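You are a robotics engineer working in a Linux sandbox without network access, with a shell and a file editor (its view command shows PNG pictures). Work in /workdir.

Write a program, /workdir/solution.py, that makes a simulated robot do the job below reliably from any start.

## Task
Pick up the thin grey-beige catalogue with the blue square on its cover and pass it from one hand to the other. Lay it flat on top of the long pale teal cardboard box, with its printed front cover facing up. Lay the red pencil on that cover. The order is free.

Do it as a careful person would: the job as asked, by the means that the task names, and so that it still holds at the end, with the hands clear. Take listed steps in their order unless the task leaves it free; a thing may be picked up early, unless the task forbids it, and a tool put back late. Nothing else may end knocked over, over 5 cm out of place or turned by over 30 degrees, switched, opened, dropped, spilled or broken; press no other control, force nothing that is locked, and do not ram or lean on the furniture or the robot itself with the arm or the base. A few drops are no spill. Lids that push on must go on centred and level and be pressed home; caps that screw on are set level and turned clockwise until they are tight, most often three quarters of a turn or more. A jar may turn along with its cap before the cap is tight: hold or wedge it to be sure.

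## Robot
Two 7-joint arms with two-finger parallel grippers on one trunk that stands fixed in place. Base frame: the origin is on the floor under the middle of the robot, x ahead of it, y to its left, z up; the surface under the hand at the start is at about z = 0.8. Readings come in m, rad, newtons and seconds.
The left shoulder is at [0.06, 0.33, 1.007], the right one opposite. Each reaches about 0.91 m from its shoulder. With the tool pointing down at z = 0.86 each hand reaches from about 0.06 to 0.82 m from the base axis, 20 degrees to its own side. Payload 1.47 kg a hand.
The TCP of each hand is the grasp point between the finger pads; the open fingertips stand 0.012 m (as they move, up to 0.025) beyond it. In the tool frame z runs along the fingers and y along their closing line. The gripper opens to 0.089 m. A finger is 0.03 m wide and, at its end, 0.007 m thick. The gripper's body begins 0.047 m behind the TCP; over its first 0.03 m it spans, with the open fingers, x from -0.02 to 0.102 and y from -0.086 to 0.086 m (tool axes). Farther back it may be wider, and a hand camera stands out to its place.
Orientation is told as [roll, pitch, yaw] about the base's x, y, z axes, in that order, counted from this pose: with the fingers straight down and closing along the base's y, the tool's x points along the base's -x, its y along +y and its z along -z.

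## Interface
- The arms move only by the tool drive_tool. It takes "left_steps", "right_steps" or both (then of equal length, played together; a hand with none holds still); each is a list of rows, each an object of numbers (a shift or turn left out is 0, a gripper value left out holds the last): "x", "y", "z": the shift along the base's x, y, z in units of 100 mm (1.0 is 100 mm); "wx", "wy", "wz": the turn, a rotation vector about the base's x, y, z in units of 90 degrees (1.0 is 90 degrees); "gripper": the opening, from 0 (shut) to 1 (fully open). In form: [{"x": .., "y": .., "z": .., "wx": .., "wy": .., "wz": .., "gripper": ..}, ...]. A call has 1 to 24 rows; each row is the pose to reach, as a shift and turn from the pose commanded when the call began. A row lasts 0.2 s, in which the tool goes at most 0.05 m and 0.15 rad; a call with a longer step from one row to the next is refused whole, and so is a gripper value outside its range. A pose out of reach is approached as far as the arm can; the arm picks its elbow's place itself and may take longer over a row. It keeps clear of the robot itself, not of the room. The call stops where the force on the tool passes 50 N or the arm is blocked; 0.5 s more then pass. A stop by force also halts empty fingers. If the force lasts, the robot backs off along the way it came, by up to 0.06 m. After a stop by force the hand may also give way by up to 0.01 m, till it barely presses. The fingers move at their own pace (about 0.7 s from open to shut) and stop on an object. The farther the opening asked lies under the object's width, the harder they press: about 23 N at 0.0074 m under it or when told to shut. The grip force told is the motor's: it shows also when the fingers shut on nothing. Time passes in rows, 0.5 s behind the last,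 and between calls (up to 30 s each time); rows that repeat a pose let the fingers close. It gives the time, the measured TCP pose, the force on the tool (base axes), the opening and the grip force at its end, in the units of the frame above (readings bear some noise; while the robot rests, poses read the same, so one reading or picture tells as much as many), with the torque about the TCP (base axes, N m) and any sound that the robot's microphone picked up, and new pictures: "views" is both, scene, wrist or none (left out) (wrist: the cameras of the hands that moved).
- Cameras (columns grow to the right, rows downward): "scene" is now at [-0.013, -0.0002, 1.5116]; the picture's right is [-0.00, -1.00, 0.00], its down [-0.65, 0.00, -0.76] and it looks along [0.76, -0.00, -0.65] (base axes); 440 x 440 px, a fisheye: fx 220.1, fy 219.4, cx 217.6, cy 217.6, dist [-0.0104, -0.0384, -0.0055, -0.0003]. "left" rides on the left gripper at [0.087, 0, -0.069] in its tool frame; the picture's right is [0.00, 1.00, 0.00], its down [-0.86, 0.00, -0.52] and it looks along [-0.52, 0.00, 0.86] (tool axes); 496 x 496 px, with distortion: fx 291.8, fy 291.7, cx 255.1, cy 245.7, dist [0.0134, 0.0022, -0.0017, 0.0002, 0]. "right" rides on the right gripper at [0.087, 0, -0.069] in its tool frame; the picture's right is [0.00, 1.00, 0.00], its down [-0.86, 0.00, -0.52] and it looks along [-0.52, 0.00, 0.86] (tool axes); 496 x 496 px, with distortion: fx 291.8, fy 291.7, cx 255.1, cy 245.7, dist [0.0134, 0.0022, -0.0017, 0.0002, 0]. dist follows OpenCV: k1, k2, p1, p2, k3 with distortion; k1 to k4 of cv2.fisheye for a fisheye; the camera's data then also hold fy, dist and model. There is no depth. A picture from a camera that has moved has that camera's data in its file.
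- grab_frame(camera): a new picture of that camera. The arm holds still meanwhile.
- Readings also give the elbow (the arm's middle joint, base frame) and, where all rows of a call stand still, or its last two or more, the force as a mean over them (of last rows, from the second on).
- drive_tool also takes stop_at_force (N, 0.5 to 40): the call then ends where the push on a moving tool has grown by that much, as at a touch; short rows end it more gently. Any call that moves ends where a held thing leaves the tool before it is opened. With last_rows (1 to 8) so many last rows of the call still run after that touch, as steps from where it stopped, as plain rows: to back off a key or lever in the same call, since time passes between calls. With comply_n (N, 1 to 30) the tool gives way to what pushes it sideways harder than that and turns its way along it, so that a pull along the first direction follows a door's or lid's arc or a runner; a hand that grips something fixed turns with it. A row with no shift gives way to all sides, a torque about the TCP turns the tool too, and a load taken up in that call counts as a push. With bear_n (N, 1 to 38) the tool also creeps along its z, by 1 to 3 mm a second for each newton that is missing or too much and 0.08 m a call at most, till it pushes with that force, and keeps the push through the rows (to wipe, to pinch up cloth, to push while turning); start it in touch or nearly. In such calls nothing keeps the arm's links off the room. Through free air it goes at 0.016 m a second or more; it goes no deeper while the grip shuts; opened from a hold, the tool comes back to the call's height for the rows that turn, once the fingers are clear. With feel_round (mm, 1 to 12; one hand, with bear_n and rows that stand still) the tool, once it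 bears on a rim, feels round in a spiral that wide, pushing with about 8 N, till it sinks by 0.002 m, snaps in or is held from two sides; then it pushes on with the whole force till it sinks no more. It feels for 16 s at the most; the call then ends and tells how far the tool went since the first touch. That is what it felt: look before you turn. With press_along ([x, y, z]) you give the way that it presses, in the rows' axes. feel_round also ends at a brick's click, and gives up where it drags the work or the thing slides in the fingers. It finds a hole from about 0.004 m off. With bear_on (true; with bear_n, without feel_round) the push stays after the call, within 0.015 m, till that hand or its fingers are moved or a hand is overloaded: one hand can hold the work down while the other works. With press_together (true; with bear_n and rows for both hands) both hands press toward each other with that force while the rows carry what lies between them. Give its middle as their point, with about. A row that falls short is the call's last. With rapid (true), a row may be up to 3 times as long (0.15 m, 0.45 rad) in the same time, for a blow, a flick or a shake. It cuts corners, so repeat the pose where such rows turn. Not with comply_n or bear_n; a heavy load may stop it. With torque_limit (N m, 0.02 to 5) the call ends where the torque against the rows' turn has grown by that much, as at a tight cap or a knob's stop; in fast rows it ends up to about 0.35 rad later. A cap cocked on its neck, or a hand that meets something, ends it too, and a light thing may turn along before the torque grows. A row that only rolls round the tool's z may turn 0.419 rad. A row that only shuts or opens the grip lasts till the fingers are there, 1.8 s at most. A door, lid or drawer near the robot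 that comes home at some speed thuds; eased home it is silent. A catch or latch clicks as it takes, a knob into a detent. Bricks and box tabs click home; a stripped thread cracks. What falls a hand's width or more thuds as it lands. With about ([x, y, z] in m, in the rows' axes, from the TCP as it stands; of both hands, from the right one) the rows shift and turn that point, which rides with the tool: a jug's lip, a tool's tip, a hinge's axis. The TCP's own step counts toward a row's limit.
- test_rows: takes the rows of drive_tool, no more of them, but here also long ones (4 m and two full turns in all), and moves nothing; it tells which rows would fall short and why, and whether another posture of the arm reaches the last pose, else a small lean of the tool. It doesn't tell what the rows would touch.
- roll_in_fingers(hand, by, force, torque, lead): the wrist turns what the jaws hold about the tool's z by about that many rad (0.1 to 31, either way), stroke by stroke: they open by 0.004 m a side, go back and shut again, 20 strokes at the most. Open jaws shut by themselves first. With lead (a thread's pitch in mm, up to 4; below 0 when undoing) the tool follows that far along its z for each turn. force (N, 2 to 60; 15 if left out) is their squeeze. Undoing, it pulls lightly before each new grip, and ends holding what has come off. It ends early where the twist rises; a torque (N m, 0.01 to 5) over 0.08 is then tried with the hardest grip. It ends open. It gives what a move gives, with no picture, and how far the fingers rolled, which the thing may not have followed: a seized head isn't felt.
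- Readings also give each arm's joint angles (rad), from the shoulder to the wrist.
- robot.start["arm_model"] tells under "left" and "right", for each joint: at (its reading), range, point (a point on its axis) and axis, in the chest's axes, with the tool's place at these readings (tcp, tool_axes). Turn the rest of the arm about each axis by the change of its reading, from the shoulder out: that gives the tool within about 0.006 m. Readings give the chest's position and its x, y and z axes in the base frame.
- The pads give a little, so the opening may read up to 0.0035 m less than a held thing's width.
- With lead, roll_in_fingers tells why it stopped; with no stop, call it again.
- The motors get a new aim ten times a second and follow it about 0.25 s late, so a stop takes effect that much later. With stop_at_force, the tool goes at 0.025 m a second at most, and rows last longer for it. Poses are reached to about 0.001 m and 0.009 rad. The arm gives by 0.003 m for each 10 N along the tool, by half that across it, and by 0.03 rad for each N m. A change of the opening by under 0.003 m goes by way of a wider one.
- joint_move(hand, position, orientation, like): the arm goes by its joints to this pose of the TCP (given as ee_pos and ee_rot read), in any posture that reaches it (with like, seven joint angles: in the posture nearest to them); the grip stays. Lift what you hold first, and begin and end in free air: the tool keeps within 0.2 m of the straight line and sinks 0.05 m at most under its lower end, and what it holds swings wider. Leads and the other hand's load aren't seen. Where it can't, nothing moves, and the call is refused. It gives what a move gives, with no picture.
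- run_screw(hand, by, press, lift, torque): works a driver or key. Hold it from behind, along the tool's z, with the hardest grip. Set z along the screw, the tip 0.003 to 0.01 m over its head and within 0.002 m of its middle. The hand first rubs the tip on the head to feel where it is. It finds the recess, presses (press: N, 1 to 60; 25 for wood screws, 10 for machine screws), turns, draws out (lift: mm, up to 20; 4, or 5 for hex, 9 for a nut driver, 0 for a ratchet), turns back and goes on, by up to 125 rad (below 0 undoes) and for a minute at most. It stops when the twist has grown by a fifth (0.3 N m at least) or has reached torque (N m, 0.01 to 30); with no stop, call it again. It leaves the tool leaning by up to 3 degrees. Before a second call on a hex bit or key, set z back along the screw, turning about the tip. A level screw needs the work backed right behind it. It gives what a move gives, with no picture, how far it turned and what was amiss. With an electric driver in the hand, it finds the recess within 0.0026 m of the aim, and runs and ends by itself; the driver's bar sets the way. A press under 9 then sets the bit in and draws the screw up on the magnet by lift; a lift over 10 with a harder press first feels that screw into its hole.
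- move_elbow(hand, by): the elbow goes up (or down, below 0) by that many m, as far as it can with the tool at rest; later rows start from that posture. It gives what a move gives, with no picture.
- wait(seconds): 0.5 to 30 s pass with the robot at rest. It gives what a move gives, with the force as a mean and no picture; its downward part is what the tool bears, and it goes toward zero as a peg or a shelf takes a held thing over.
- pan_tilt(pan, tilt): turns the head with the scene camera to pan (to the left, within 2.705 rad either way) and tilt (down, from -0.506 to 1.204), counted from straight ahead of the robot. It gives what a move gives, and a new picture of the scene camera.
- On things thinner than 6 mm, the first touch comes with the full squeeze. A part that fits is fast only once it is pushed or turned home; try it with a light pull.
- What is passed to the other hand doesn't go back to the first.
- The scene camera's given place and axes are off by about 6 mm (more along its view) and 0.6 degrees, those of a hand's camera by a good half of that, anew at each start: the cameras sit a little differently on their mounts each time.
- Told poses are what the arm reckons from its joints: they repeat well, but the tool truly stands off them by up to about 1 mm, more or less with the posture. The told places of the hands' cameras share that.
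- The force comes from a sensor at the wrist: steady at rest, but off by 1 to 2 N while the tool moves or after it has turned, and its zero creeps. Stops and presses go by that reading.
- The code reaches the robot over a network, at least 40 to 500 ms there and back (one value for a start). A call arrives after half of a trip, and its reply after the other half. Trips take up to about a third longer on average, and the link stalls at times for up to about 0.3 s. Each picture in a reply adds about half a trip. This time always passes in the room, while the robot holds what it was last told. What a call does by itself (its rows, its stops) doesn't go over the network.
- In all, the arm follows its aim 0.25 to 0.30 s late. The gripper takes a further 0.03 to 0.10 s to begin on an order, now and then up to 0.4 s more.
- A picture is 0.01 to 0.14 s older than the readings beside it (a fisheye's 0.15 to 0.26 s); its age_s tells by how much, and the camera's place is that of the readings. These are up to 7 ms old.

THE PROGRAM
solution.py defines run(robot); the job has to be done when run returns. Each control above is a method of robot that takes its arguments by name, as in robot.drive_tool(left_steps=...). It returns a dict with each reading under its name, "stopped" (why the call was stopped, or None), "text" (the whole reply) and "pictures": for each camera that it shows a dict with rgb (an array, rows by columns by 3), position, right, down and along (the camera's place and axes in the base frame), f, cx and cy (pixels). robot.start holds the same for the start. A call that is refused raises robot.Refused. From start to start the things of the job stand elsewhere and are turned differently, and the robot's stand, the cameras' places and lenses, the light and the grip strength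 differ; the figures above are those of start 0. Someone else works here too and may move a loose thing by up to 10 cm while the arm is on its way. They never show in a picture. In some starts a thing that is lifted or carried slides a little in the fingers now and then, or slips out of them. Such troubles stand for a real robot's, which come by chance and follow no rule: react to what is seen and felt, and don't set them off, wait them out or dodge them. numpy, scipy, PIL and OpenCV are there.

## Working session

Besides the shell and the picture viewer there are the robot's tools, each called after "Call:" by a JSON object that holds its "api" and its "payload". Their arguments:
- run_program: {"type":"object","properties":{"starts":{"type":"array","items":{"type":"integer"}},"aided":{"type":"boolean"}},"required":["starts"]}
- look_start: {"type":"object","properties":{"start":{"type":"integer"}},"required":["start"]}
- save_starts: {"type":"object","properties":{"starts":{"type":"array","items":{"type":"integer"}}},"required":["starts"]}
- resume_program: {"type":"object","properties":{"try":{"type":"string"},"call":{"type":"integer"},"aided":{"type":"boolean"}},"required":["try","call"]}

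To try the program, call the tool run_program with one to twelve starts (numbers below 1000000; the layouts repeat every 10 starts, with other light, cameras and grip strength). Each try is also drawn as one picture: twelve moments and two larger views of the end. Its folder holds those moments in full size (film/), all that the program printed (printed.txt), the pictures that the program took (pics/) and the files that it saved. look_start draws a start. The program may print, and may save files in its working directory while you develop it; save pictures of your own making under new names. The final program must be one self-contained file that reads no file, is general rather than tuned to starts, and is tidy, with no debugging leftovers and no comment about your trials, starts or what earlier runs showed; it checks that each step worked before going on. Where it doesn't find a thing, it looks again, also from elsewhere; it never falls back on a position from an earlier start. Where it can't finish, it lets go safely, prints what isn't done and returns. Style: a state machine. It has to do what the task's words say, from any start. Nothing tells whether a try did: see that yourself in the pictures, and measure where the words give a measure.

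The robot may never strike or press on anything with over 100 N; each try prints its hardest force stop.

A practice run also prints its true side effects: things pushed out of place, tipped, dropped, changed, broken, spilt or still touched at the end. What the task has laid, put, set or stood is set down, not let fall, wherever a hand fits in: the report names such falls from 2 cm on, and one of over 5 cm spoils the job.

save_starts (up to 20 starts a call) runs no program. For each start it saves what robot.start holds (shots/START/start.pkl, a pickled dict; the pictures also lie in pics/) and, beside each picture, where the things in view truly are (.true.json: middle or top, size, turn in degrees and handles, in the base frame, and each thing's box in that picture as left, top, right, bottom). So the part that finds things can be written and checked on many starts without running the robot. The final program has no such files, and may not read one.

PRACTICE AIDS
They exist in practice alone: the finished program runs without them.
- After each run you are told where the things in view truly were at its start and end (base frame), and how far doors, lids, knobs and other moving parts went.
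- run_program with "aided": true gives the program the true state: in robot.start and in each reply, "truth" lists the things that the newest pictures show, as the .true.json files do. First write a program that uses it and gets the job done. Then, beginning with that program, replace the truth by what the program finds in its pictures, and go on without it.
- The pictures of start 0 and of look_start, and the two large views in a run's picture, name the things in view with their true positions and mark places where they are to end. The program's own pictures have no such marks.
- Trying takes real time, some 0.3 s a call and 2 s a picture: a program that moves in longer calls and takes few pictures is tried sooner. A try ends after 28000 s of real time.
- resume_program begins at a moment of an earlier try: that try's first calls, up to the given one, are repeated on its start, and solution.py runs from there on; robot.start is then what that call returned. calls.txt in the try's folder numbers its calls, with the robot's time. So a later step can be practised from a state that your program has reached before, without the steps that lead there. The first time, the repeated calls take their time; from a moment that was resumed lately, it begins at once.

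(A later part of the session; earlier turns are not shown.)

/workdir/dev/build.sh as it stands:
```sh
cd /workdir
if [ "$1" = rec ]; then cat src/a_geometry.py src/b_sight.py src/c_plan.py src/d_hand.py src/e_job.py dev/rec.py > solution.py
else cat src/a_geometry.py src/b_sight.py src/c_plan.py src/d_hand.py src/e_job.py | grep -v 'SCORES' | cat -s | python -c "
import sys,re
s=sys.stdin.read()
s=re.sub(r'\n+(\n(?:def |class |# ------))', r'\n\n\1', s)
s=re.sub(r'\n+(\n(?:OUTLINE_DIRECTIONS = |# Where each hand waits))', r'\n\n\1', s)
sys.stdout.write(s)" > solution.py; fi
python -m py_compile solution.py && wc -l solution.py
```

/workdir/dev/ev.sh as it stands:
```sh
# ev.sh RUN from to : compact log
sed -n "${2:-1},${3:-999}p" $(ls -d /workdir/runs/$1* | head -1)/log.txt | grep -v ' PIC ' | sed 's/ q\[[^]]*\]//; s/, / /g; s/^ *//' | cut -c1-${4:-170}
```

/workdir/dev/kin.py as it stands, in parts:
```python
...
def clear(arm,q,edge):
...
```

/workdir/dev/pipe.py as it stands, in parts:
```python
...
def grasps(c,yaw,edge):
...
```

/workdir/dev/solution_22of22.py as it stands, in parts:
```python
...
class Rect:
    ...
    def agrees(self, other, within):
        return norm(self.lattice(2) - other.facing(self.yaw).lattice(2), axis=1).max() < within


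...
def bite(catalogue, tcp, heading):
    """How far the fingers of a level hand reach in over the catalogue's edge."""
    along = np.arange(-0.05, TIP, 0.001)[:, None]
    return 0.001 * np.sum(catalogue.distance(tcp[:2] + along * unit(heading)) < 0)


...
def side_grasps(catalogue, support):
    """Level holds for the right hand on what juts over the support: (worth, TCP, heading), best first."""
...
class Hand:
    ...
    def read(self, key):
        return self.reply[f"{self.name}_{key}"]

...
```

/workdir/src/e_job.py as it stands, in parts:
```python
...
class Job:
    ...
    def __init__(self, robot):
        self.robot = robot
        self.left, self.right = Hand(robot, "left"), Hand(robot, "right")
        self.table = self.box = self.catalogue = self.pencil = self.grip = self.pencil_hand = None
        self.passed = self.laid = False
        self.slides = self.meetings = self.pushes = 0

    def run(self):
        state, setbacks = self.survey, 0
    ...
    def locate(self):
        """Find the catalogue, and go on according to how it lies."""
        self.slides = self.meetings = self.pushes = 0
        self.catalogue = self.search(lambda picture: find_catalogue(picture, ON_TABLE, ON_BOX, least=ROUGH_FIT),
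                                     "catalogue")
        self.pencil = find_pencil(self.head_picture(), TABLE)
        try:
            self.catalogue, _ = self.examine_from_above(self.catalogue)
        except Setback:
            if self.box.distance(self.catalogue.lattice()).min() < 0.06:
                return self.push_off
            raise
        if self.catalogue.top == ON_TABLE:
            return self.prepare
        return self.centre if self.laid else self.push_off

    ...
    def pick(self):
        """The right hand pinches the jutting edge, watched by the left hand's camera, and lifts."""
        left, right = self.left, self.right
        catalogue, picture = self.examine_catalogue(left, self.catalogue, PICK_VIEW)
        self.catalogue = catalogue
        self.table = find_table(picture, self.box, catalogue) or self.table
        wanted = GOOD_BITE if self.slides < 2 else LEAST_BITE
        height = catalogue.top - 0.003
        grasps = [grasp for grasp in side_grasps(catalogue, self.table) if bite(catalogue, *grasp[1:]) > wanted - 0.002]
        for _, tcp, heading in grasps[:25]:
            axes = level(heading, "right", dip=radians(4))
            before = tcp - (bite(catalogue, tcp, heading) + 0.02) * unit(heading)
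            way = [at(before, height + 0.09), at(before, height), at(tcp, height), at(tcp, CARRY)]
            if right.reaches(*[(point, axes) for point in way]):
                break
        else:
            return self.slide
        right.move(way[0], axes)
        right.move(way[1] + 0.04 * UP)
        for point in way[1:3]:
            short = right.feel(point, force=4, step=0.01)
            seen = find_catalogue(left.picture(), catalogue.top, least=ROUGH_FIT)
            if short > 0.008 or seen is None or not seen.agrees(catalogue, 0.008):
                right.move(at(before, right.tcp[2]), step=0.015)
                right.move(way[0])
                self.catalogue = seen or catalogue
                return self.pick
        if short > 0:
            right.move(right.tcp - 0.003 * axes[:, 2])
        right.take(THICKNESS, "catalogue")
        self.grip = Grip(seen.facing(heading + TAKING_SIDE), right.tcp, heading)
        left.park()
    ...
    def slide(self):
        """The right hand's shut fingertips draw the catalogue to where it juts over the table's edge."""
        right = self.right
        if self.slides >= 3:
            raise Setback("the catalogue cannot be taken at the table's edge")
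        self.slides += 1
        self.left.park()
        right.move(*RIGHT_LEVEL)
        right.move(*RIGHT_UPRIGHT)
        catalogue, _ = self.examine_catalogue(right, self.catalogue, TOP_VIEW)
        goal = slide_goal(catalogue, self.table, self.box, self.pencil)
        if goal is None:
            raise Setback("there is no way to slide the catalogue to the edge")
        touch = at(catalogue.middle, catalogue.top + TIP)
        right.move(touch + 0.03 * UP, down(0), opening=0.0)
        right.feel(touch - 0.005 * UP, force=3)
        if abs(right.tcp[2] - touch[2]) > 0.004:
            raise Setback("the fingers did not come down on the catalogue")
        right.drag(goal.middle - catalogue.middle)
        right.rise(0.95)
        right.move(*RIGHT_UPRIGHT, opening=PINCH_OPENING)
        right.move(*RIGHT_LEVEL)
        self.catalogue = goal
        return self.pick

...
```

```bash
cd /workdir && for s in 51 53 57 58; do echo == $s; n=$(grep -n 'FAKE' runs/027_start$s/log.txt | head -1 | cut -d: -f1); bash dev/ev.sh 027_start$s $((n+3)) $((n+20)) 110 | grep -E 'TRUE|regroup R' | sed 's/ r\[[^]]*\]//; s/ T\[[^]]*\]//' | head -11; done; echo; echo bottom looks; for r in runs/027_*; do awk '/pick_pencil [LR] .*STOP/{f=1} f&&/SEE find_pencil/{sub(/.*uid [0-9]+/,""); sub(/top.*/,""); printf "%s |", $0; f=0}' $r/log.txt; done; echo; cd dev && python scan.py '027_*' | cut -c1-700
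```

```text
== 51
#47 t91 regroup R p[0.253 -0.123 0.955] F[-0.3 0.1 -3.3] w0.0107 g27 
#48 t92 regroup R p[0.247 -0.157 0.954] F[-0.1 0.2 -3.1] w0.0107 g28 
#48 TRUE catalogue [0.317 -0.158 0.949] 84 t4
#49 t98 regroup R p[0.247 -0.157 0.837] F[-0.1 0.4 -3.0] w0.0107 g28 
#49 TRUE catalogue [0.318 -0.158 0.832] 83 t4
#50 t100 regroup R p[0.247 -0.157 0.813] F[0.1 0.2 -1.7] w0.0107 g28 STOP
#50 TRUE catalogue [0.318 -0.158 0.809] 84 t3
#51 t101 regroup R p[0.247 -0.157 0.813] F[0.0 -0.1 -0.1] w0.0304 g0 
#51 TRUE catalogue [0.317 -0.158 0.805] 84 t0
#52 t102 regroup R p[0.247 -0.156 0.808] F[0.0 -0.1 -0.2] w0.0304 g0 
#53 t103 regroup R p[0.247 -0.156 0.808] F[0.2 -0.1 -0.1] w0.0304 g0 
== 53
#35 t65 regroup R p[0.195 -0.094 0.955] F[-0.2 -0.4 -3.4] w0.0109 g25 
#36 t66 regroup R p[0.191 -0.116 0.954] F[0.0 0.1 -3.6] w0.0112 g25 
#36 TRUE catalogue [0.319 -0.108 0.944] -35 t5
#37 t71 regroup R p[0.191 -0.117 0.837] F[0.1 -0.6 -3.9] w0.0112 g25 
#37 TRUE catalogue [0.318 -0.109 0.826] -35 t5
#38 t74 regroup R p[0.191 -0.116 0.81] F[0.0 0.2 -1.9] w0.0112 g25 STO
#38 TRUE catalogue [0.319 -0.109 0.808] -35 t1
#39 t75 regroup R p[0.191 -0.116 0.81] F[-0.1 0.7 0.2] w0.0307 g0 
#39 TRUE catalogue [0.319 -0.109 0.805] -35 t0
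#40 t76 regroup R p[0.191 -0.117 0.809] F[-0.3 0.2 0.1] w0.0307 g0 
#41 t76 regroup R p[0.191 -0.117 0.809] F[-0.1 0.1 0.0] w0.0307 g0 
== 57
#33 t60 regroup R p[0.152 -0.116 0.955] F[0.0 0.1 -3.2] w0.0108 g28 
#34 t61 regroup R p[0.147 -0.144 0.955] F[0.0 0.3 -3.3] w0.0108 g28 
#34 TRUE catalogue [0.266 -0.161 0.945] -172 t5
#35 t66 regroup R p[0.148 -0.144 0.837] F[0.0 0.0 -3.1] w0.0108 g28 
#35 TRUE catalogue [0.267 -0.161 0.827] -172 t5
#36 t68 regroup R p[0.147 -0.144 0.812] F[0.0 0.2 -1.7] w0.0108 g28 STOP
#36 TRUE catalogue [0.267 -0.161 0.809] -172 t2
#37 t70 regroup R p[0.147 -0.144 0.813] F[0.3 0.2 -0.2] w0.0308 g0 
#37 TRUE catalogue [0.266 -0.161 0.805] -172 t0
#38 t70 regroup R p[0.148 -0.144 0.808] F[-0.1 -0.3 0.1] w0.0308 g0 
#39 t72 regroup R p[0.148 -0.144 0.808] F[0.0 -0.2 -0.1] w0.0308 g0 
== 58
#47 t90 regroup R p[0.21 -0.081 0.955] F[-0.1 -0.2 -3.4] w0.0109 g28 
#48 t91 regroup R p[0.195 -0.098 0.955] F[-0.1 -0.4 -3.3] w0.0109 g28 
#48 TRUE catalogue [0.284 -0.097 0.948] 107 t4
#49 t96 regroup R p[0.195 -0.098 0.838] F[0.2 -0.3 -3.2] w0.0109 g28 
#49 TRUE catalogue [0.283 -0.097 0.831] 107 t4
#50 t98 regroup R p[0.195 -0.098 0.812] F[-0.5 -0.1 -1.7] w0.0112 g28 S
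#50 TRUE catalogue [0.283 -0.097 0.808] 107 t2
#51 t100 regroup R p[0.195 -0.098 0.812] F[-0.5 0.0 -0.4] w0.0307 g0 
#51 TRUE catalogue [0.283 -0.097 0.805] 107 t0
#52 t100 regroup R p[0.195 -0.098 0.808] F[0.1 -0.1 0.2] w0.0307 g0 
#53 t101 regroup R p[0.195 -0.098 0.808] F[0.1 -0.1 0.2] w0.0307 g0 

bottom looks
  score 0.69 err [-3. -1.] -0.1  |  score 0.68 err [-5.  0.] 0.2  |  score 0.72 err [-7.  1.] 0.5  |  score 0.69 err [-1.  2.] -0.5  |  score 0.68 err [-1.  0.] -1.1  |  score 0.73 err [15.  0.] -0.5  |  score 0.68 err [-0.  1.] 1.5  |  score 0.74 err [-5. -2.] 0.6  |  score 0.72 err [12. -1.] -0.3  |  score 0.71 err [18.  2.] -1.2  |  score 0.75 err [ 8. -3.] 0.3  |  score 0.70 err [-5.  1.] -0.7  |  score 0.69 err [-10.   1.] 1.8  |  score 0.70 err [-2. -3.] -1.4  |  score 0.74 err [-4.  5.] -0.6  |
027_start50 ['lay: FAKE hover']
027_start51 ['carry: FAKE carry', 'lay_pencil heard: thud', 'lay_pencil: the right hand was stopped: stopped in row 17 (right hand): the held thing left the tool; the comm']
027_start52 ['lay_pencil: FAKE lay_pencil']
027_start53 ['carry: FAKE carry']
027_start54 ['NONE find_pencil locate scene 0.26', 'NONE find_pencil pick_pencil scene 0.26', 'NONE find_pencil pick_pencil scene 0.25', 'NONE find_pencil pick_pencil scene 0.25', 'NONE find_pencil pick_pencil scene 0.24', 'NONE find_pencil pick_pencil scene 0.25', 'NONE find_pencil pick_pencil scene 0.23', 'NONE find_pencil pick_pencil scene 0.25', 'NONE find_pencil pick_pencil scene 0.23', 'lay_pencil: DROP lay_pencil -0.19']
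027_start55 ['lay: FAKE hover']
027_start56 ['lay_pencil: DROP lay_pencil -0.125']
027_start57 ['carry: FAKE carry']
027_start58 ['carry: FAKE carry']
027_start59 ['lay_pencil: DROP lay_pencil -0.06']
8 lay L : the force on the tool changed by as much as was 
3 lay_pencil L : the force on the tool changed by as much as was 
1 lay_pencil R  heard: thud
7 lay_pencil R ): the force on the tool changed by as much as was
1 lay_pencil R ): the held thing left the tool; the commanded pos
4 pick R  right hand out of reach, approached as far as the arm can: 
3 pick_pencil L : the force on the tool changed by as much as was 
12 pick_pencil R ): the force on the tool changed by as much as was
4 regroup R ): the force on the tool changed by as much as was
4 slide R ): the force on the tool changed by as much as was
find_box/prepare/l 14 1.03-1.08; find_box/survey/s 10 0.82-0.96; find_catalogue/centre/l 25 0.92-1.12; find_catalogue/hand_over/l 10 0.82-1.10; find_catalogue/inspect/l 10 0.98-1.13; find_catalogue/lay/r 8 0.96-1.04; find_catalogue/locate/l 21 0.93-1.17; find_catalogue/locate/s 21 0.94-1.10; find_catalogue/pick/l 60 0.93-1.15; find_catalogue/slide/r 4 1.01-1.18; find_pencil/inspect/l 10 0.63-0.73; find_pencil/locate/s 20 0.34-0.57; find_pencil/pick_pencil/l 9 0.63-0.75; find_pencil/pick_pencil/r 38 0.51-0.73; find_pencil/pick_pencil/s 25 0.34-0.56; find_table/pick/l 23 0.19-0.35; find_table/prepare/l 14 0.38-0.58; track_box/centre/l 25 0.00-0.27; track_box/inspect/l 10 0.00-0.28; track_box/l
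```

```bash
cd /workdir && grep -h -B1 -A2 'out of reach' runs/027_*/log.txt | grep -v PIC | sed 's/ T\[[^]]*\]//; s/, / /g; s/^ *//' | cut -c1-190 | head -18; grep -l 'out of reach' runs/027_*/log.txt; grep -E 'TRUE.*pencil|find_pencil' runs/027_start54/log.txt | sed 's/^ *//' | cut -c1-100 | head -22; ls runs/027_start54/pics | grep scene.png | tr '\n' ' '
```

```text
#61 t117 pick R p[0.102 -0.122 0.808] r[-1.5 -0.0 1.57] q[1.9 0.6 0.4 2.6 -0.9 1.7 -1.5] F[-0.1 0.1 -0.4] w0.0312 g0 
#61 TEXT right hand out of reach approached as far as the arm can: row 2 (row 2: the arm would meet the robot's body; short by 0.008 m and 0.0 rad)
#  SEE find_catalogue uid 17  score 1.02 err [3. 2.] -0.1 top 0.811
--
#72 t130 pick R p[0.101 -0.123 0.808] r[-1.5 -0.0 1.57] q[1.9 0.6 0.4 2.6 -0.9 1.7 -1.5] F[-0.2 -0.1 -0.2] w0.0312 g0 
#72 TEXT right hand out of reach approached as far as the arm can: row 2 (row 2: the arm would meet the robot's body; short by 0.01 m and 0.0 rad)
#  SEE find_catalogue uid 20  score 1.02 err [3. 2.] 0.0 top 0.811
--
#83 t142 pick R p[0.091 -0.123 0.808] r[-1.5 0.0 1.57] q[1.8 0.6 0.5 2.5 -0.9 1.8 -1.5] F[0.0 0.0 0.0] w0.0312 g0 
#83 TEXT right hand out of reach approached as far as the arm can: row 1 (row 1: the arm would meet the robot's body; short by 0.009 m and 0.0 rad)
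#  SEE find_catalogue uid 23  score 1.01 err [3. 2.] 0.1 top 0.811
--
#94 t153 pick R p[0.104 -0.123 0.808] r[-1.5 0.0 1.57] q[1.9 0.6 0.4 2.6 -0.9 1.7 -1.5] F[-0.1 0.0 -0.2] w0.0312 g0 
#94 TEXT right hand out of reach approached as far as the arm can: row 2 (row 2: the arm would meet the robot's body; short by 0.007 m and 0.0 rad)
#  SEE find_catalogue uid 26  score 1.01 err [3. 2.] -0.1 top 0.811
runs/027_start57/log.txt
#0 TRUE catalogue [0.317, -0.095, 0.805] 23 t0 box lid [0.32, 0.22, 0.834] -90 t0 pencil [0.419, -0.
#  SEE find_pencil uid 5 NONE score 0.26 
#  SEE find_pencil uid 15 NONE score 0.26 
#  SEE find_pencil uid 15 NONE score 0.25 
#  SEE find_pencil uid 16 NONE score 0.25 
#  SEE find_pencil uid 16 NONE score 0.24 
#  SEE find_pencil uid 17 NONE score 0.25 
#  SEE find_pencil uid 17 NONE score 0.23 
#  SEE find_pencil uid 18 NONE score 0.25 
#  SEE find_pencil uid 18 NONE score 0.23 
#  SEE find_pencil uid 19  score 0.58 err [40. 34.] -0.1 top 0.882
#  SEE find_pencil uid 19  score 0.70 err [-3.  5.] 0.1 top 0.808
#  SEE find_pencil uid 20  score 0.71 err [-4.  3.] 0.8 top 0.808
#  SEE find_pencil uid 21  score 0.71 err [-0.  0.] 0.9 top 0.808
#  SEE find_pencil uid 22  score 0.68 err [-0.  1.] 1.5 top 0.808
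#87 TRUE pencil [0.419, -0.388, 0.804] 65 t3
#89 TRUE pencil [0.418, -0.387, 0.907] 65 t3
#91 TRUE pencil [0.323, 0.228, 0.878] 91 t18
#  SEE find_pencil uid 24  score 0.55 err [ 45. -41.] 0.1 top 0.808
#  SEE find_pencil uid 27  score 0.53 err [20.  2.] -2.0 top 0.882
#  SEE find_pencil uid 28  score 0.63 err [-5. -2.] 0.1 top 0.882
#  SEE find_pencil uid 29  score 0.74 err [-5. -1.] 1.4 top 0.882
000_scene.png 003_scene.png 004_scene.png 005_scene.png 091_scene.png 092_scene.png 093_scene.png 094_scene.png 125_scene.png 126_scene.png 132_scene.png 
```

```bash
cd /workdir && bash dev/ev.sh 027_start57 1 999 150 | awk '/FAKE/{f=1} f' | grep -E 'pick R|TRUE|carry R' | sed 's/ T\[[^]]*\]//; s/ w0.*//' | cut -c1-110 | sed -n 6,44p; python - <<'EOF'
import cv2, numpy as np
ims=[cv2.resize(cv2.imread(f'/workdir/runs/027_start54/pics/{n}_scene.png')[100:250,200:420],None,fx=2.5,fy=2.5,interpolation=cv2.INTER_CUBIC) for n in ('091','092')]
cv2.imwrite('/workdir/pics/m_54.png',np.hstack(ims))
EOF
```

```text
#58 t113 pick R p[0.092 -0.122 0.848] r[-1.5 -0.0 1.57] F[-0.3 0.0 -0.2]
#59 t115 pick R p[0.092 -0.122 0.808] r[-1.5 -0.0 1.57] F[-0.1 0.1 0.1]
#61 t117 pick R p[0.102 -0.122 0.808] r[-1.5 -0.0 1.57] F[-0.1 0.1 -0.4]
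#63 t119 pick R p[0.091 -0.123 0.809] r[-1.5 -0.0 1.57] F[0.0 0.1 0.0]
#64 t121 pick R p[0.092 -0.123 0.898] r[-1.5 -0.0 1.57] F[0.0 -0.2 -0.2]
#68 t124 pick R p[0.092 -0.124 0.898] r[-1.5 -0.0 1.57] F[-0.1 0.0 -0.1]
#69 t126 pick R p[0.091 -0.123 0.847] r[-1.5 -0.0 1.57] F[0.4 -0.1 -0.1]
#70 t128 pick R p[0.092 -0.124 0.808] r[-1.5 -0.0 1.57] F[0.1 0.3 0.2]
#72 t130 pick R p[0.101 -0.123 0.808] r[-1.5 -0.0 1.57] F[-0.2 -0.1 -0.2]
#74 t132 pick R p[0.091 -0.124 0.808] r[-1.5 -0.0 1.57] F[0.4 -0.2 0.0]
#75 t133 pick R p[0.092 -0.123 0.898] r[-1.5 -0.0 1.58] F[-0.1 0.3 0.0]
#79 t136 pick R p[0.091 -0.123 0.897] r[-1.5 -0.0 1.57] F[0.1 0.1 -0.1]
#80 t138 pick R p[0.091 -0.123 0.848] r[-1.5 -0.0 1.57] F[0.1 -0.3 -0.1]
#81 t140 pick R p[0.091 -0.123 0.807] r[-1.5 0.0 1.57] F[0.2 -0.1 0.2]
#83 t142 pick R p[0.091 -0.123 0.808] r[-1.5 0.0 1.57] F[0.0 0.0 0.0]
#85 t143 pick R p[0.091 -0.123 0.808] r[-1.5 0.0 1.57] F[0.1 0.1 0.1]
#86 t144 pick R p[0.092 -0.123 0.898] r[-1.5 0.0 1.57] F[-0.2 0.2 -0.1]
#90 t148 pick R p[0.092 -0.123 0.897] r[-1.5 0.0 1.57] F[-0.1 0.3 -0.2]
#91 t149 pick R p[0.091 -0.122 0.848] r[-1.5 -0.0 1.57] F[-0.2 0.3 -0.2]
#92 t151 pick R p[0.092 -0.123 0.808] r[-1.5 0.0 1.57] F[0.0 0.0 -0.1]
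#94 t153 pick R p[0.104 -0.123 0.808] r[-1.5 0.0 1.57] F[-0.1 0.0 -0.2]
#96 t155 pick R p[0.091 -0.123 0.808] r[-1.5 0.0 1.57] F[-0.2 0.2 -0.3]
#97 t156 pick R p[0.091 -0.123 0.898] r[-1.5 0.0 1.57] F[0.2 0.2 -0.2]
#101 t160 pick R p[0.094 -0.143 0.898] r[-1.5 0.0 1.57] F[0.1 0.2 -0.1]
#102 t161 pick R p[0.095 -0.143 0.848] r[-1.5 0.0 1.57] F[0.0 0.0 -0.1]
#103 t163 pick R p[0.094 -0.143 0.808] r[-1.5 0.0 1.57] F[-0.2 0.1 0.2]
#105 t167 pick R p[0.148 -0.143 0.808] r[-1.5 0.0 1.57] F[-0.3 -0.1 0.0]
#107 t169 pick R p[0.148 -0.143 0.808] r[-1.52 0.0 1.57] F[-0.4 0.0 0.5]
#107 TRUE catalogue [0.266 -0.161 0.807] -172 t1
#108 t170 pick R p[0.148 -0.143 0.808] r[-1.52 0.0 1.57] F[-0.5 -0.1 1.1]
#110 t176 pick R p[0.148 -0.144 0.848] r[-1.57 -0.0 1.57] F[0.5 0.0 -3.4]
#110 TRUE catalogue [0.266 -0.161 0.847] -172 t1
#111 t177 carry R p[0.148 -0.144 0.955] r[-1.57 0.0 1.57] F[0.2 0.0 -3.1]
#111 TRUE catalogue [0.266 -0.161 0.954] -172 t1
#112 t178 carry R p[0.148 -0.143 0.954] r[-1.57 0.0 1.57] F[0.2 -0.1 -3.2]
#114 t182 carry R p[0.188 0.112 0.954] r[-1.56 0.01 2.56] F[-0.6 -1.0 -3.3]
#114 TRUE catalogue [0.266 0.201 0.953] -115 t1
#115 t183 carry R p[0.187 0.113 0.955] r[-1.57 0.01 2.56] F[-0.5 -0.9 -3.2]
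#115 TRUE catalogue [0.266 0.202 0.955] -115 t1
```

View /workdir/pics/m_54.png

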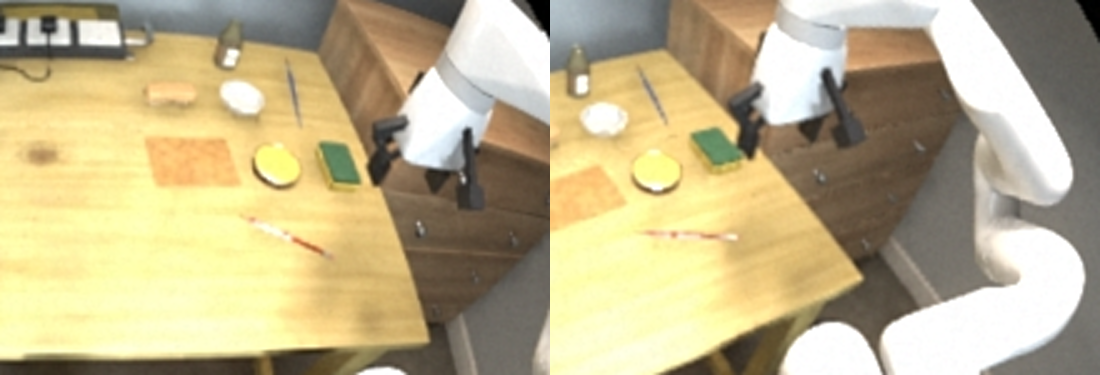

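```bash
cd /workdir && python - <<'EOF'
def sub(path, old, new):
    s=open(path).read()
    assert s.count(old)==1, (path, old, s.count(old))
    open(path,'w').write(s.replace(old,new))
sub('src/e_job.py', '''        grasps = [grasp for grasp in side_grasps(catalogue, self.table) if bite(catalogue, *grasp[1:]) > wanted - 0.002]
        for _, tcp, heading in grasps[:25]:
''', '''        grasps = [(tcp, heading) for _, tcp, heading in side_grasps(catalogue, self.table)
                  if bite(catalogue, tcp, heading) > wanted - 0.002
                  and all(norm(tcp - place) > 0.015 for place in self.blocked)]
        for tcp, heading in grasps[:25]:
''')
sub('src/e_job.py', '''            if short > 0.008 or seen is None or not seen.agrees(catalogue, 0.008):
''', '''            if short > 0.008:
                self.blocked.append(tcp)
            if short > 0.008 or seen is None or not seen.agrees(catalogue, 0.008):
''')
sub('src/e_job.py', '''        self.passed = self.laid = False
        self.slides = self.meetings = self.pushes = 0
''', '''        self.passed = self.laid = False
        self.slides = self.meetings = self.pushes = 0
        self.blocked = []   # holds on the catalogue that the right hand did not get to
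''')
sub('src/e_job.py', '''        """Find the catalogue, and go on according to how it lies."""
        self.slides = self.meetings = self.pushes = 0
''', '''        """Find the catalogue, and go on according to how it lies."""
        self.slides = self.meetings = self.pushes = 0
        self.blocked.clear()
''')
sub('src/e_job.py', '''        self.slides += 1
''', '''        self.slides += 1
        self.blocked.clear()
''')
EOF
bash dev/build.sh; awk 'length>120{print FILENAME": "FNR": "length}' solution.py; grep -c -E 'TRUTH|truth|SCORES|PLANS' solution.py; md5sum solution.py; cp solution.py dev/solution_v2.py; diff <(sed -n '/^class Job/,$p' dev/solution_22of22.py) <(sed -n '/^class Job/,$p' solution.py) | grep -c '^[<>]'
```

```text
1015 solution.py
0
237d4e01d1f37919e366d78abb46ea37  solution.py
101
```

Call:
{"api": "run_program", "payload": {"starts": [60,61,62,63,64,65,66,67,68,69,77,78], "aided": false}}

```text
start 60: the program ran to its end; ended at 212 s after 94 calls; force stops 0; side effects: none; picture: runs/028_start60/film.png
truly, at the start (base frame, m): spares catalogue middle [0.367, -0.104, 0.805], turned 165.0 degrees; buttonhole kit box lid middle [0.37, 0.22, 0.834], turned -90.0 degrees; pencil middle [0.457, -0.324, 0.804], turned -69.0 degrees; leather tab middle [0.61, 0.215, 0.801], turned -83.0 degrees; leather strap middle [0.625, 0.275, 0.801], turned -95.0 degrees; heavy thread spool middle [0.72, 0.175, 0.822], turned -90.0 degrees; leather panel middle [0.62, -0.25, 0.801], turned -87.0 degrees; leather strap middle [0.63, 0.335, 0.801], turned -86.0 degrees; leather wax tin middle [0.61, -0.4, 0.811], turned -90.0 degrees; empty bobbin middle [0.76, 0.258, 0.809], turned -90.0 degrees; empty bobbin middle [0.76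, 0.29, 0.809], turned -90.0 degrees; bobbin tray middle [0.76, 0.29, 0.806], turned -94.0 degrees; sponge middle [0.62, -0.53, 0.816]
truly, at the end (base frame, m): spares catalogue middle [0.365, 0.211, 0.868], turned -89.0 degrees; buttonhole kit box lid middle [0.37, 0.22, 0.834], turned -90.0 degrees; pencil middle [0.362, 0.202, 0.878], turned -89.0 degrees; leather wax tin middle [0.61, -0.4, 0.811], turned -90.0 degrees; leather strap middle [0.63, 0.335, 0.801], turned -86.0 degrees; sponge middle [0.62, -0.53, 0.816]; leather strap middle [0.625, 0.275, 0.801], turned -95.0 degrees; leather tab middle [0.61, 0.215, 0.801], turned -83.0 degrees; leather panel middle [0.62, -0.25, 0.801], turned -87.0 degrees
truly, parts that move: knee lever turns from 0 (shut) to 12 (open) degrees: -0 at the start, -0 to -0 on the way, -0 at the end
Done: the catalogue was passed and lies on the box, with the pencil on its cover.

start 61: the program ran to its end; ended at 214 s after 108 calls; force stops 0; side effects: none; picture: runs/028_start61/film.png
truly, at the start (base frame, m): spares catalogue middle [0.346, -0.175, 0.805], turned 86.0 degrees; buttonhole kit box lid middle [0.37, 0.17, 0.834], turned -90.0 degrees; pencil middle [0.465, -0.448, 0.804], turned -92.0 degrees; leather panel middle [0.62, -0.3, 0.801], turned -87.0 degrees; leather wax tin middle [0.61, -0.45, 0.811], turned -90.0 degrees; leather tab middle [0.61, 0.165, 0.801], turned -83.0 degrees; heavy thread spool middle [0.72, 0.125, 0.822], turned -90.0 degrees; leather strap middle [0.625, 0.225, 0.801], turned -95.0 degrees; sponge middle [0.62, -0.58, 0.816]; leather strap middle [0.63, 0.285, 0.801], turned -86.0 degrees; nail brush middle [0.77, -0.28, 0.817], turned -85.0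 degrees; dip dish middle [0.77, -0.42, 0.815], turned -90.0 degrees
truly, at the end (base frame, m): spares catalogue middle [0.371, 0.161, 0.868], turned 89.0 degrees; buttonhole kit box lid middle [0.37, 0.17, 0.834], turned -90.0 degrees; pencil middle [0.37, 0.155, 0.878], turned -91.0 degrees; leather wax tin middle [0.61, -0.45, 0.811], turned -90.0 degrees; leather strap middle [0.63, 0.285, 0.801], turned -86.0 degrees; leather panel middle [0.62, -0.3, 0.801], turned -87.0 degrees; sponge middle [0.62, -0.58, 0.816]; leather strap middle [0.625, 0.225, 0.801], turned -95.0 degrees
truly, parts that move: knee lever turns from 0 (shut) to 12 (open) degrees: -0 at the start, -0 to -0 on the way, -0 at the end
Done: the catalogue was passed and lies on the box, with the pencil on its cover.

start 62: the program ran to its end; ended at 200 s after 106 calls; force stops 0; side effects: none; picture: runs/028_start62/film.png
truly, at the start (base frame, m): spares catalogue middle [0.322, -0.074, 0.805], turned 179.0 degrees; buttonhole kit box lid middle [0.32, 0.22, 0.834], turned -90.0 degrees; pencil middle [0.401, -0.226, 0.804], turned -26.0 degrees; leather tab middle [0.56, 0.215, 0.801], turned -83.0 degrees; leather strap middle [0.575, 0.275, 0.801], turned -95.0 degrees; leather panel middle [0.57, -0.25, 0.801], turned -87.0 degrees; heavy thread spool middle [0.67, 0.175, 0.822], turned -90.0 degrees; leather strap middle [0.58, 0.335, 0.801], turned -86.0 degrees; leather wax tin middle [0.56, -0.4, 0.811], turned -90.0 degrees; empty bobbin middle [0.71, 0.258, 0.809], turned -90.0 degrees; empty bobbin middle [0.71, 0.29, 0.809], turned -90.0 degrees; bobbin tray middle [0.71, 0.29, 0.806], turned -94.0 degrees; full bobbin middle [0.71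, 0.322, 0.809], turned -90.0 degrees; nail brush middle [0.72, -0.23, 0.817], turned -85.0 degrees; sponge middle [0.57, -0.53, 0.816]; dip dish middle [0.72, -0.37, 0.815], turned -90.0 degrees
truly, at the end (base frame, m): spares catalogue middle [0.318, 0.213, 0.868], turned -90.0 degrees; buttonhole kit box lid middle [0.32, 0.22, 0.834], turned -90.0 degrees; pencil middle [0.313, 0.206, 0.878], turned -90.0 degrees; leather wax tin middle [0.56, -0.4, 0.811], turned -90.0 degrees; leather strap middle [0.58, 0.335, 0.801], turned -86.0 degrees; sponge middle [0.57, -0.53, 0.816]; leather strap middle [0.575, 0.275, 0.801], turned -95.0 degrees; leather tab middle [0.56, 0.215, 0.801], turned -83.0 degrees; leather panel middle [0.57, -0.25, 0.801], turned -87.0 degrees
truly, parts that move: knee lever turns from 0 (shut) to 12 (open) degrees: -0 at the start, -0 to -0 on the way, -0 at the end
Done: the catalogue was passed and lies on the box, with the pencil on its cover.

start 63: the program ran to its end; ended at 190 s after 99 calls; force stops 0; side effects: none; picture: runs/028_start63/film.png
truly, at the start (base frame, m): spares catalogue middle [0.319, -0.109, 0.805], turned -35.0 degrees; buttonhole kit box lid middle [0.32, 0.17, 0.834], turned -90.0 degrees; pencil middle [0.385, -0.441, 0.804], turned 28.0 degrees; leather wax tin middle [0.56, -0.45, 0.811], turned -90.0 degrees; sponge middle [0.57, -0.58, 0.816]; leather tab middle [0.56, 0.165, 0.801], turned -83.0 degrees; heavy thread spool middle [0.67, 0.125, 0.822], turned -90.0 degrees; leather panel middle [0.57, -0.3, 0.801], turned -87.0 degrees; leather strap middle [0.575, 0.225, 0.801], turned -95.0 degrees; dip dish middle [0.72, -0.42, 0.815], turned -90.0 degrees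; leather strap middle [0.58, 0.285, 0.801], turned -86.0 degrees; nail brush middle [0.72, -0.28, 0.817], turned -85.0 degrees; empty bobbin middle [0.71, 0.24, 0.809], turned -90.0 degrees; bobbin tray middle [0.71, 0.24, 0.806], turned -94.0 degrees; full bobbin middle [0.71, 0.272, 0.809], turned -90.0 degrees
truly, at the end (base frame, m): spares catalogue middle [0.316, 0.163, 0.868], turned 91.0 degrees; buttonhole kit box lid middle [0.32, 0.17, 0.834], turned -90.0 degrees; pencil middle [0.312, 0.154, 0.878], turned -89.0 degrees; leather wax tin middle [0.56, -0.45, 0.811], turned -90.0 degrees; leather strap middle [0.58, 0.285, 0.801], turned -86.0 degrees; leather panel middle [0.57, -0.3, 0.801], turned -87.0 degrees; sponge middle [0.57, -0.58, 0.816]; leather strap middle [0.575, 0.225, 0.801], turned -95.0 degrees; leather tab middle [0.56, 0.165, 0.801], turned -83.0 degrees
truly, parts that move: knee lever turns from 0 (shut) to 12 (open) degrees: -0 at the start, -0 to -0 on the way, -0 at the end
Done: the catalogue was passed and lies on the box, with the pencil on its cover.

start 64: the program ran to its end; ended at 189 s after 95 calls; force stops 0; side effects: none; picture: runs/028_start64/film.png
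truly, at the start (base frame, m): spares catalogue middle [0.317, -0.094, 0.805], turned 23.0 degrees; buttonhole kit box lid middle [0.32, 0.22, 0.834], turned -90.0 degrees; pencil middle [0.419, -0.388, 0.804], turned 64.0 degrees; leather wax tin middle [0.56, -0.4, 0.811], turned -90.0 degrees; leather tab middle [0.56, 0.215, 0.801], turned -83.0 degrees; leather panel middle [0.57, -0.25, 0.801], turned -87.0 degrees; heavy thread spool middle [0.67, 0.175, 0.822], turned -90.0 degrees; sponge middle [0.57, -0.53, 0.816]; leather strap middle [0.575, 0.275, 0.801], turned -95.0 degrees; dip dish middle [0.72, -0.37, 0.815], turned -90.0 degrees; leather strap middle [0.58, 0.335, 0.801], turned -86.0 degrees; nail brush middle [0.72, -0.23, 0.817], turned -85.0 degrees; bobbin tray middle [0.71, 0.29, 0.806], turned -94.0 degrees; sewing machine oil bottle middle [0.85, -0.37, 0.856], turned -90.0 degrees; art brush middle [0.79, -0.51, 0.805], turned -10.0 degrees
truly, at the end (base frame, m): spares catalogue middle [0.315, 0.216, 0.868], turned 90.0 degrees; buttonhole kit box lid middle [0.32, 0.22, 0.834], turned -90.0 degrees; pencil middle [0.314, 0.226, 0.878], turned 90.0 degrees; leather wax tin middle [0.56, -0.4, 0.811], turned -90.0 degrees; leather strap middle [0.58, 0.335, 0.801], turned -86.0 degrees; sponge middle [0.57, -0.53, 0.816]; leather strap middle [0.575, 0.275, 0.801], turned -95.0 degrees; leather panel middle [0.57, -0.25, 0.801], turned -87.0 degrees; leather tab middle [0.56, 0.215, 0.801], turned -83.0 degrees
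truly, parts that move: knee lever turns from 0 (shut) to 12 (open) degrees: -0 at the start, -0 to -0 on the way, -0 at the end
Done: the catalogue was passed and lies on the box, with the pencil on its cover.

start 65: the program ran to its end; ended at 216 s after 123 calls; force stops 0; side effects: none; picture: runs/028_start65/film.png
truly, at the start (base frame, m): spares catalogue middle [0.313, -0.024, 0.805], turned 169.0 degrees; buttonhole kit box lid middle [0.32, 0.22, 0.834], turned -90.0 degrees; pencil middle [0.308, -0.273, 0.804], turned 51.0 degrees; leather panel middle [0.57, -0.25, 0.801], turned -87.0 degrees; leather wax tin middle [0.56, -0.4, 0.811], turned -90.0 degrees; leather tab middle [0.56, 0.215, 0.801], turned -83.0 degrees; nail brush middle [0.72, -0.23, 0.817], turned -85.0 degrees; leather strap middle [0.575, 0.275, 0.801], turned -95.0 degrees; heavy thread spool middle [0.67, 0.175, 0.822], turned -90.0 degrees; leather strap middle [0.58, 0.335, 0.801], turned -86.0 degrees; dip dish middle [0.72, -0.37, 0.815], turned -90.0 degrees; sponge middle [0.57, -0.53, 0.816]
truly, at the end (base frame, m): spares catalogue middle [0.318, 0.224, 0.868], turned -88.0 degrees; buttonhole kit box lid middle [0.32, 0.22, 0.834], turned -90.0 degrees; pencil middle [0.313, 0.227, 0.878], turned 92.0 degrees; leather wax tin middle [0.56, -0.4, 0.811], turned -90.0 degrees; leather strap middle [0.58, 0.335, 0.801], turned -86.0 degrees; sponge middle [0.57, -0.53, 0.816]; leather strap middle [0.575, 0.275, 0.801], turned -95.0 degrees; leather panel middle [0.57, -0.25, 0.801], turned -87.0 degrees; leather tab middle [0.56, 0.215, 0.801], turned -83.0 degrees
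truly, parts that move: knee lever turns from 0 (shut) to 12 (open) degrees: -0 at the start, -0 to -0 on the way, -0 at the end
lay_pencil: the right hand was stopped: stopped in row 11 (right hand): the held thing left the tool; the commanded pose is now the measured one
Done: the catalogue was passed and lies on the box, with the pencil on its cover.

start 66: the program ran to its end; ended at 225 s after 115 calls; force stops 0; side effects: none; picture: runs/028_start66/film.png
truly, at the start (base frame, m): spares catalogue middle [0.304, -0.055, 0.805], turned 0.0 degrees; buttonhole kit box lid middle [0.32, 0.22, 0.834], turned -90.0 degrees; pencil middle [0.307, -0.246, 0.804], turned -51.0 degrees; leather tab middle [0.56, 0.215, 0.801], turned -83.0 degrees; leather strap middle [0.575, 0.275, 0.801], turned -95.0 degrees; heavy thread spool middle [0.67, 0.175, 0.822], turned -90.0 degrees; leather strap middle [0.58, 0.335, 0.801], turned -86.0 degrees; leather panel middle [0.57, -0.25, 0.801], turned -87.0 degrees; empty bobbin middle [0.71, 0.258, 0.809], turned -90.0 degrees; empty bobbin middle [0.71, 0.29, 0.809], turned -90.0 degrees; bobbin tray middle [0.71, 0.29, 0.806], turned -94.0 degrees; leather wax tin middle [0.56, -0.4, 0.811], turned -90.0 degrees
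truly, at the end (base frame, m): spares catalogue middle [0.327, 0.214, 0.868], turned 89.0 degrees; buttonhole kit box lid middle [0.32, 0.22, 0.834], turned -90.0 degrees; pencil middle [0.329, 0.213, 0.878], turned -90.0 degrees; leather wax tin middle [0.56, -0.4, 0.811], turned -90.0 degrees; leather strap middle [0.58, 0.335, 0.801], turned -86.0 degrees; sponge middle [0.57, -0.53, 0.816]; leather strap middle [0.575, 0.275, 0.801], turned -95.0 degrees; leather tab middle [0.56, 0.215, 0.801], turned -83.0 degrees; leather panel middle [0.57, -0.25, 0.801], turned -87.0 degrees
truly, parts that move: knee lever turns from 0 (shut) to 12 (open) degrees: -0 at the start, -0 to -0 on the way, -0 at the end
Done: the catalogue was passed and lies on the box, with the pencil on its cover.

start 67: the program ran to its end; ended at 207 s after 93 calls; force stops 0; side effects: none; picture: runs/028_start67/film.png
truly, at the start (base frame, m): spares catalogue middle [0.262, -0.162, 0.805], turned -173.0 degrees; buttonhole kit box lid middle [0.27, 0.22, 0.834], turned -90.0 degrees; pencil middle [0.428, -0.074, 0.804], turned -66.0 degrees; leather tab middle [0.51, 0.215, 0.801], turned -83.0 degrees; leather strap middle [0.525, 0.275, 0.801], turned -95.0 degrees; leather strap middle [0.53, 0.335, 0.801], turned -86.0 degrees; heavy thread spool middle [0.62, 0.175, 0.822], turned -90.0 degrees; leather panel middle [0.52, -0.25, 0.801], turned -87.0 degrees; empty bobbin middle [0.66, 0.258, 0.809], turned -90.0 degrees; empty bobbin middle [0.66, 0.29, 0.809], turned -90.0 degrees; bobbin tray middle [0.66, 0.29, 0.806], turned -94.0 degrees; full bobbin middle [0.66, 0.322, 0.809], turned -90.0 degrees; leather wax tin middle [0.51, -0.4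, 0.811], turned -90.0 degrees; nail brush middle [0.67, -0.23, 0.817], turned -85.0 degrees; dip dish middle [0.67, -0.37, 0.815], turned -90.0 degrees; sewing machine cord middle [0.767, 0.352, 0.812]
truly, at the end (base frame, m): spares catalogue middle [0.273, 0.214, 0.868], turned -90.0 degrees; buttonhole kit box lid middle [0.27, 0.22, 0.834], turned -90.0 degrees; pencil middle [0.274, 0.231, 0.878], turned -90.0 degrees; leather wax tin middle [0.51, -0.4, 0.811], turned -90.0 degrees; sponge middle [0.52, -0.53, 0.816]; leather strap middle [0.53, 0.335, 0.801], turned -86.0 degrees; leather strap middle [0.525, 0.275, 0.801], turned -95.0 degrees; leather panel middle [0.52, -0.25, 0.801], turned -87.0 degrees; leather tab middle [0.51, 0.215, 0.801], turned -83.0 degrees; full bobbin middle [0.66, 0.322, 0.809], turned -90.0 degrees; empty bobbin middle [0.66, 0.29, 0.809], turned -90.0 degrees; bobbin tray middle [0.66, 0.29, 0.806], turned -94.0 degrees; empty bobbin middle [0.66, 0.258, 0.809], turned -90.0 degrees; dip dish middle [0.67, -0.37, 0.815], turned -90.0 degrees; repair ticket middle [0.684, 0.515, 0.801], its own corners [[0.632, 0.547, 0.8], [0.637, 0.477, 0.8], [0.737, 0.484, 0.8], [0.732, 0.554, 0.8]], 100% lying open; heavy thread spool middle [0.62, 0.175, 0.822], turned -90.0 degrees
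truly, parts that move: knee lever turns from 0 (shut) to 12 (open) degrees: -0 at the start, -0 to -0 on the way, -0 at the end
Done: the catalogue was passed and lies on the box, with the pencil on its cover.

start 68: the program ran to its end; ended at 244 s after 130 calls; force stops 0; side effects: none; picture: runs/028_start68/film.png
truly, at the start (base frame, m): spares catalogue middle [0.305, -0.092, 0.805], turned 109.0 degrees; buttonhole kit box lid middle [0.32, 0.22, 0.834], turned -90.0 degrees; pencil middle [0.364, -0.281, 0.804], turned -175.0 degrees; leather tab middle [0.56, 0.215, 0.801], turned -83.0 degrees; leather panel middle [0.57, -0.25, 0.801], turned -87.0 degrees; leather strap middle [0.575, 0.275, 0.801], turned -95.0 degrees; heavy thread spool middle [0.67, 0.175, 0.822], turned -90.0 degrees; leather wax tin middle [0.56, -0.4, 0.811], turned -90.0 degrees; leather strap middle [0.58, 0.335, 0.801], turned -86.0 degrees; empty bobbin middle [0.71, 0.258, 0.809], turned -90.0 degrees; nail brush middle [0.72, -0.23, 0.817], turned -85.0 degrees; empty bobbin middle [0.71, 0.29, 0.809], turned -90.0 degrees; bobbin tray middle [0.71, 0.29, 0.806], turned -94.0 degrees; sponge middle [0.57, -0.53, 0.816]; dip dish middle [0.72, -0.37, 0.815], turned -90.0 degrees
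truly, at the end (base frame, m): spares catalogue middle [0.323, 0.221, 0.868], turned 91.0 degrees; buttonhole kit box lid middle [0.32, 0.22, 0.834], turned -90.0 degrees; pencil middle [0.318, 0.225, 0.878], turned 91.0 degrees; leather wax tin middle [0.56, -0.4, 0.811], turned -90.0 degrees; leather strap middle [0.58, 0.335, 0.801], turned -86.0 degrees; sponge middle [0.57, -0.53, 0.816]; leather strap middle [0.575, 0.275, 0.801], turned -95.0 degrees; leather panel middle [0.57, -0.25, 0.801], turned -87.0 degrees; leather tab middle [0.56, 0.215, 0.801], turned -83.0 degrees
truly, parts that move: knee lever turns from 0 (shut) to 12 (open) degrees: -0 at the start, -0 to -0 on the way, -0 at the end
Done: the catalogue was passed and lies on the box, with the pencil on its cover.

start 69: the program ran to its end; ended at 189 s after 93 calls; force stops 0; side effects: none; picture: runs/028_start69/film.png
truly, at the start (base frame, m): spares catalogue middle [0.36, -0.054, 0.805], turned 171.0 degrees; buttonhole kit box lid middle [0.37, 0.22, 0.834], turned -90.0 degrees; pencil middle [0.33, -0.304, 0.804], turned -135.0 degrees; leather tab middle [0.61, 0.215, 0.801], turned -83.0 degrees; leather strap middle [0.625, 0.275, 0.801], turned -95.0 degrees; heavy thread spool middle [0.72, 0.175, 0.822], turned -90.0 degrees; leather strap middle [0.63, 0.335, 0.801], turned -86.0 degrees; empty bobbin middle [0.76, 0.258, 0.809], turned -90.0 degrees; empty bobbin middle [0.76, 0.29, 0.809], turned -90.0 degrees; bobbin tray middle [0.76, 0.29, 0.806], turned -94.0 degrees; leather panel middle [0.62, -0.25, 0.801], turned -87.0 degrees; full bobbin middle [0.76, 0.322, 0.809], turned -90.0 degrees
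truly, at the end (base frame, m): spares catalogue middle [0.37, 0.212, 0.868], turned -90.0 degrees; buttonhole kit box lid middle [0.37, 0.22, 0.834], turned -90.0 degrees; pencil middle [0.37, 0.205, 0.878], turned -89.0 degrees; leather wax tin middle [0.61, -0.4, 0.811], turned -90.0 degrees; leather strap middle [0.63, 0.335, 0.801], turned -86.0 degrees; sponge middle [0.62, -0.53, 0.816]; leather strap middle [0.625, 0.275, 0.801], turned -95.0 degrees; leather tab middle [0.61, 0.215, 0.801], turned -83.0 degrees; leather panel middle [0.62, -0.25, 0.801], turned -87.0 degrees
truly, parts that move: knee lever turns from 0 (shut) to 12 (open) degrees: -0 at the start, -0 to -0 on the way, -0 at the end
Done: the catalogue was passed and lies on the box, with the pencil on its cover.

start 77: the program ran to its end; ended at 189 s after 93 calls; force stops 0; side effects: none; picture: runs/028_start77/film.png
truly, at the start (base frame, m): spares catalogue middle [0.262, -0.162, 0.805], turned -173.0 degrees; buttonhole kit box lid middle [0.27, 0.22, 0.834], turned -90.0 degrees; pencil middle [0.428, -0.074, 0.804], turned -66.0 degrees; leather panel middle [0.52, -0.25, 0.801], turned -87.0 degrees; leather wax tin middle [0.51, -0.4, 0.811], turned -90.0 degrees; leather tab middle [0.51, 0.215, 0.801], turned -83.0 degrees; nail brush middle [0.67, -0.23, 0.817], turned -85.0 degrees; leather strap middle [0.525, 0.275, 0.801], turned -95.0 degrees; heavy thread spool middle [0.62, 0.175, 0.822], turned -90.0 degrees; dip dish middle [0.67, -0.37, 0.815], turned -90.0 degrees; leather strap middle [0.53, 0.335, 0.801], turned -86.0 degrees; sponge middle [0.52, -0.53, 0.816]; empty bobbin middle [0.66, 0.258, 0.809], turned -90.0 degrees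; empty bobbin middle [0.66, 0.29, 0.809], turned -90.0 degrees; bobbin tray middle [0.66, 0.29, 0.806], turned -94.0 degrees; full bobbin middle [0.66, 0.322, 0.809], turned -90.0 degrees
truly, at the end (base frame, m): spares catalogue middle [0.277, 0.22, 0.868], turned -88.0 degrees; buttonhole kit box lid middle [0.27, 0.22, 0.834], turned -90.0 degrees; pencil middle [0.279, 0.217, 0.878], turned -88.0 degrees; leather wax tin middle [0.51, -0.4, 0.811], turned -90.0 degrees; sponge middle [0.52, -0.53, 0.816]; leather strap middle [0.53, 0.335, 0.801], turned -86.0 degrees; leather strap middle [0.525, 0.275, 0.801], turned -95.0 degrees; leather panel middle [0.52, -0.25, 0.801], turned -87.0 degrees; leather tab middle [0.51, 0.215, 0.801], turned -83.0 degrees; full bobbin middle [0.66, 0.322, 0.809], turned -90.0 degrees; empty bobbin middle [0.66, 0.29, 0.809], turned -90.0 degrees; bobbin tray middle [0.66, 0.29, 0.806], turned -94.0 degrees; empty bobbin middle [0.66, 0.258, 0.809], turned -90.0 degrees; dip dish middle [0.67, -0.37, 0.815], turned -90.0 degrees; repair ticket middle [0.684, 0.515, 0.801], its own corners [[0.632, 0.547, 0.8], [0.637, 0.477, 0.8], [0.737, 0.484, 0.8], [0.732, 0.554, 0.8]], 100% lying open; heavy thread spool middle [0.62, 0.175, 0.822], turned -90.0 degrees
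truly, parts that move: knee lever turns from 0 (shut) to 12 (open) degrees: -0 at the start, -0 to -0 on the way, -0 at the end
Done: the catalogue was passed and lies on the box, with the pencil on its cover.

start 78: the program ran to its end; ended at 229 s after 107 calls; force stops 0; side effects: none; picture: runs/028_start78/film.png
truly, at the start (base frame, m): spares catalogue middle [0.305, -0.092, 0.805], turned 109.0 degrees; buttonhole kit box lid middle [0.32, 0.22, 0.834], turned -90.0 degrees; pencil middle [0.364, -0.281, 0.804], turned -175.0 degrees; leather panel middle [0.57, -0.25, 0.801], turned -87.0 degrees; leather wax tin middle [0.56, -0.4, 0.811], turned -90.0 degrees; nail brush middle [0.72, -0.23, 0.817], turned -85.0 degrees; dip dish middle [0.72, -0.37, 0.815], turned -90.0 degrees; sponge middle [0.57, -0.53, 0.816]; leather tab middle [0.56, 0.215, 0.801], turned -83.0 degrees; leather strap middle [0.575, 0.275, 0.801], turned -95.0 degrees; heavy thread spool middle [0.67, 0.175, 0.822], turned -90.0 degrees; sewing machine oil bottle middle [0.85, -0.37, 0.856], turned -90.0 degrees; leather strap middle [0.58, 0.335, 0.801], turned -86.0 degrees
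truly, at the end (base frame, m): spares catalogue middle [0.324, 0.212, 0.868], turned 90.0 degrees; buttonhole kit box lid middle [0.32, 0.22, 0.834], turned -90.0 degrees; pencil middle [0.325, 0.217, 0.878], turned 90.0 degrees; leather wax tin middle [0.56, -0.4, 0.811], turned -90.0 degrees; leather strap middle [0.58, 0.335, 0.801], turned -86.0 degrees; sponge middle [0.57, -0.53, 0.816]; leather strap middle [0.575, 0.275, 0.801], turned -95.0 degrees; leather tab middle [0.56, 0.215, 0.801], turned -83.0 degrees; leather panel middle [0.57, -0.25, 0.801], turned -87.0 degrees
truly, parts that move: knee lever turns from 0 (shut) to 12 (open) degrees: -0 at the start, -0 to -0 on the way, -0 at the end
Done: the catalogue was passed and lies on the box, with the pencil on its cover.
```

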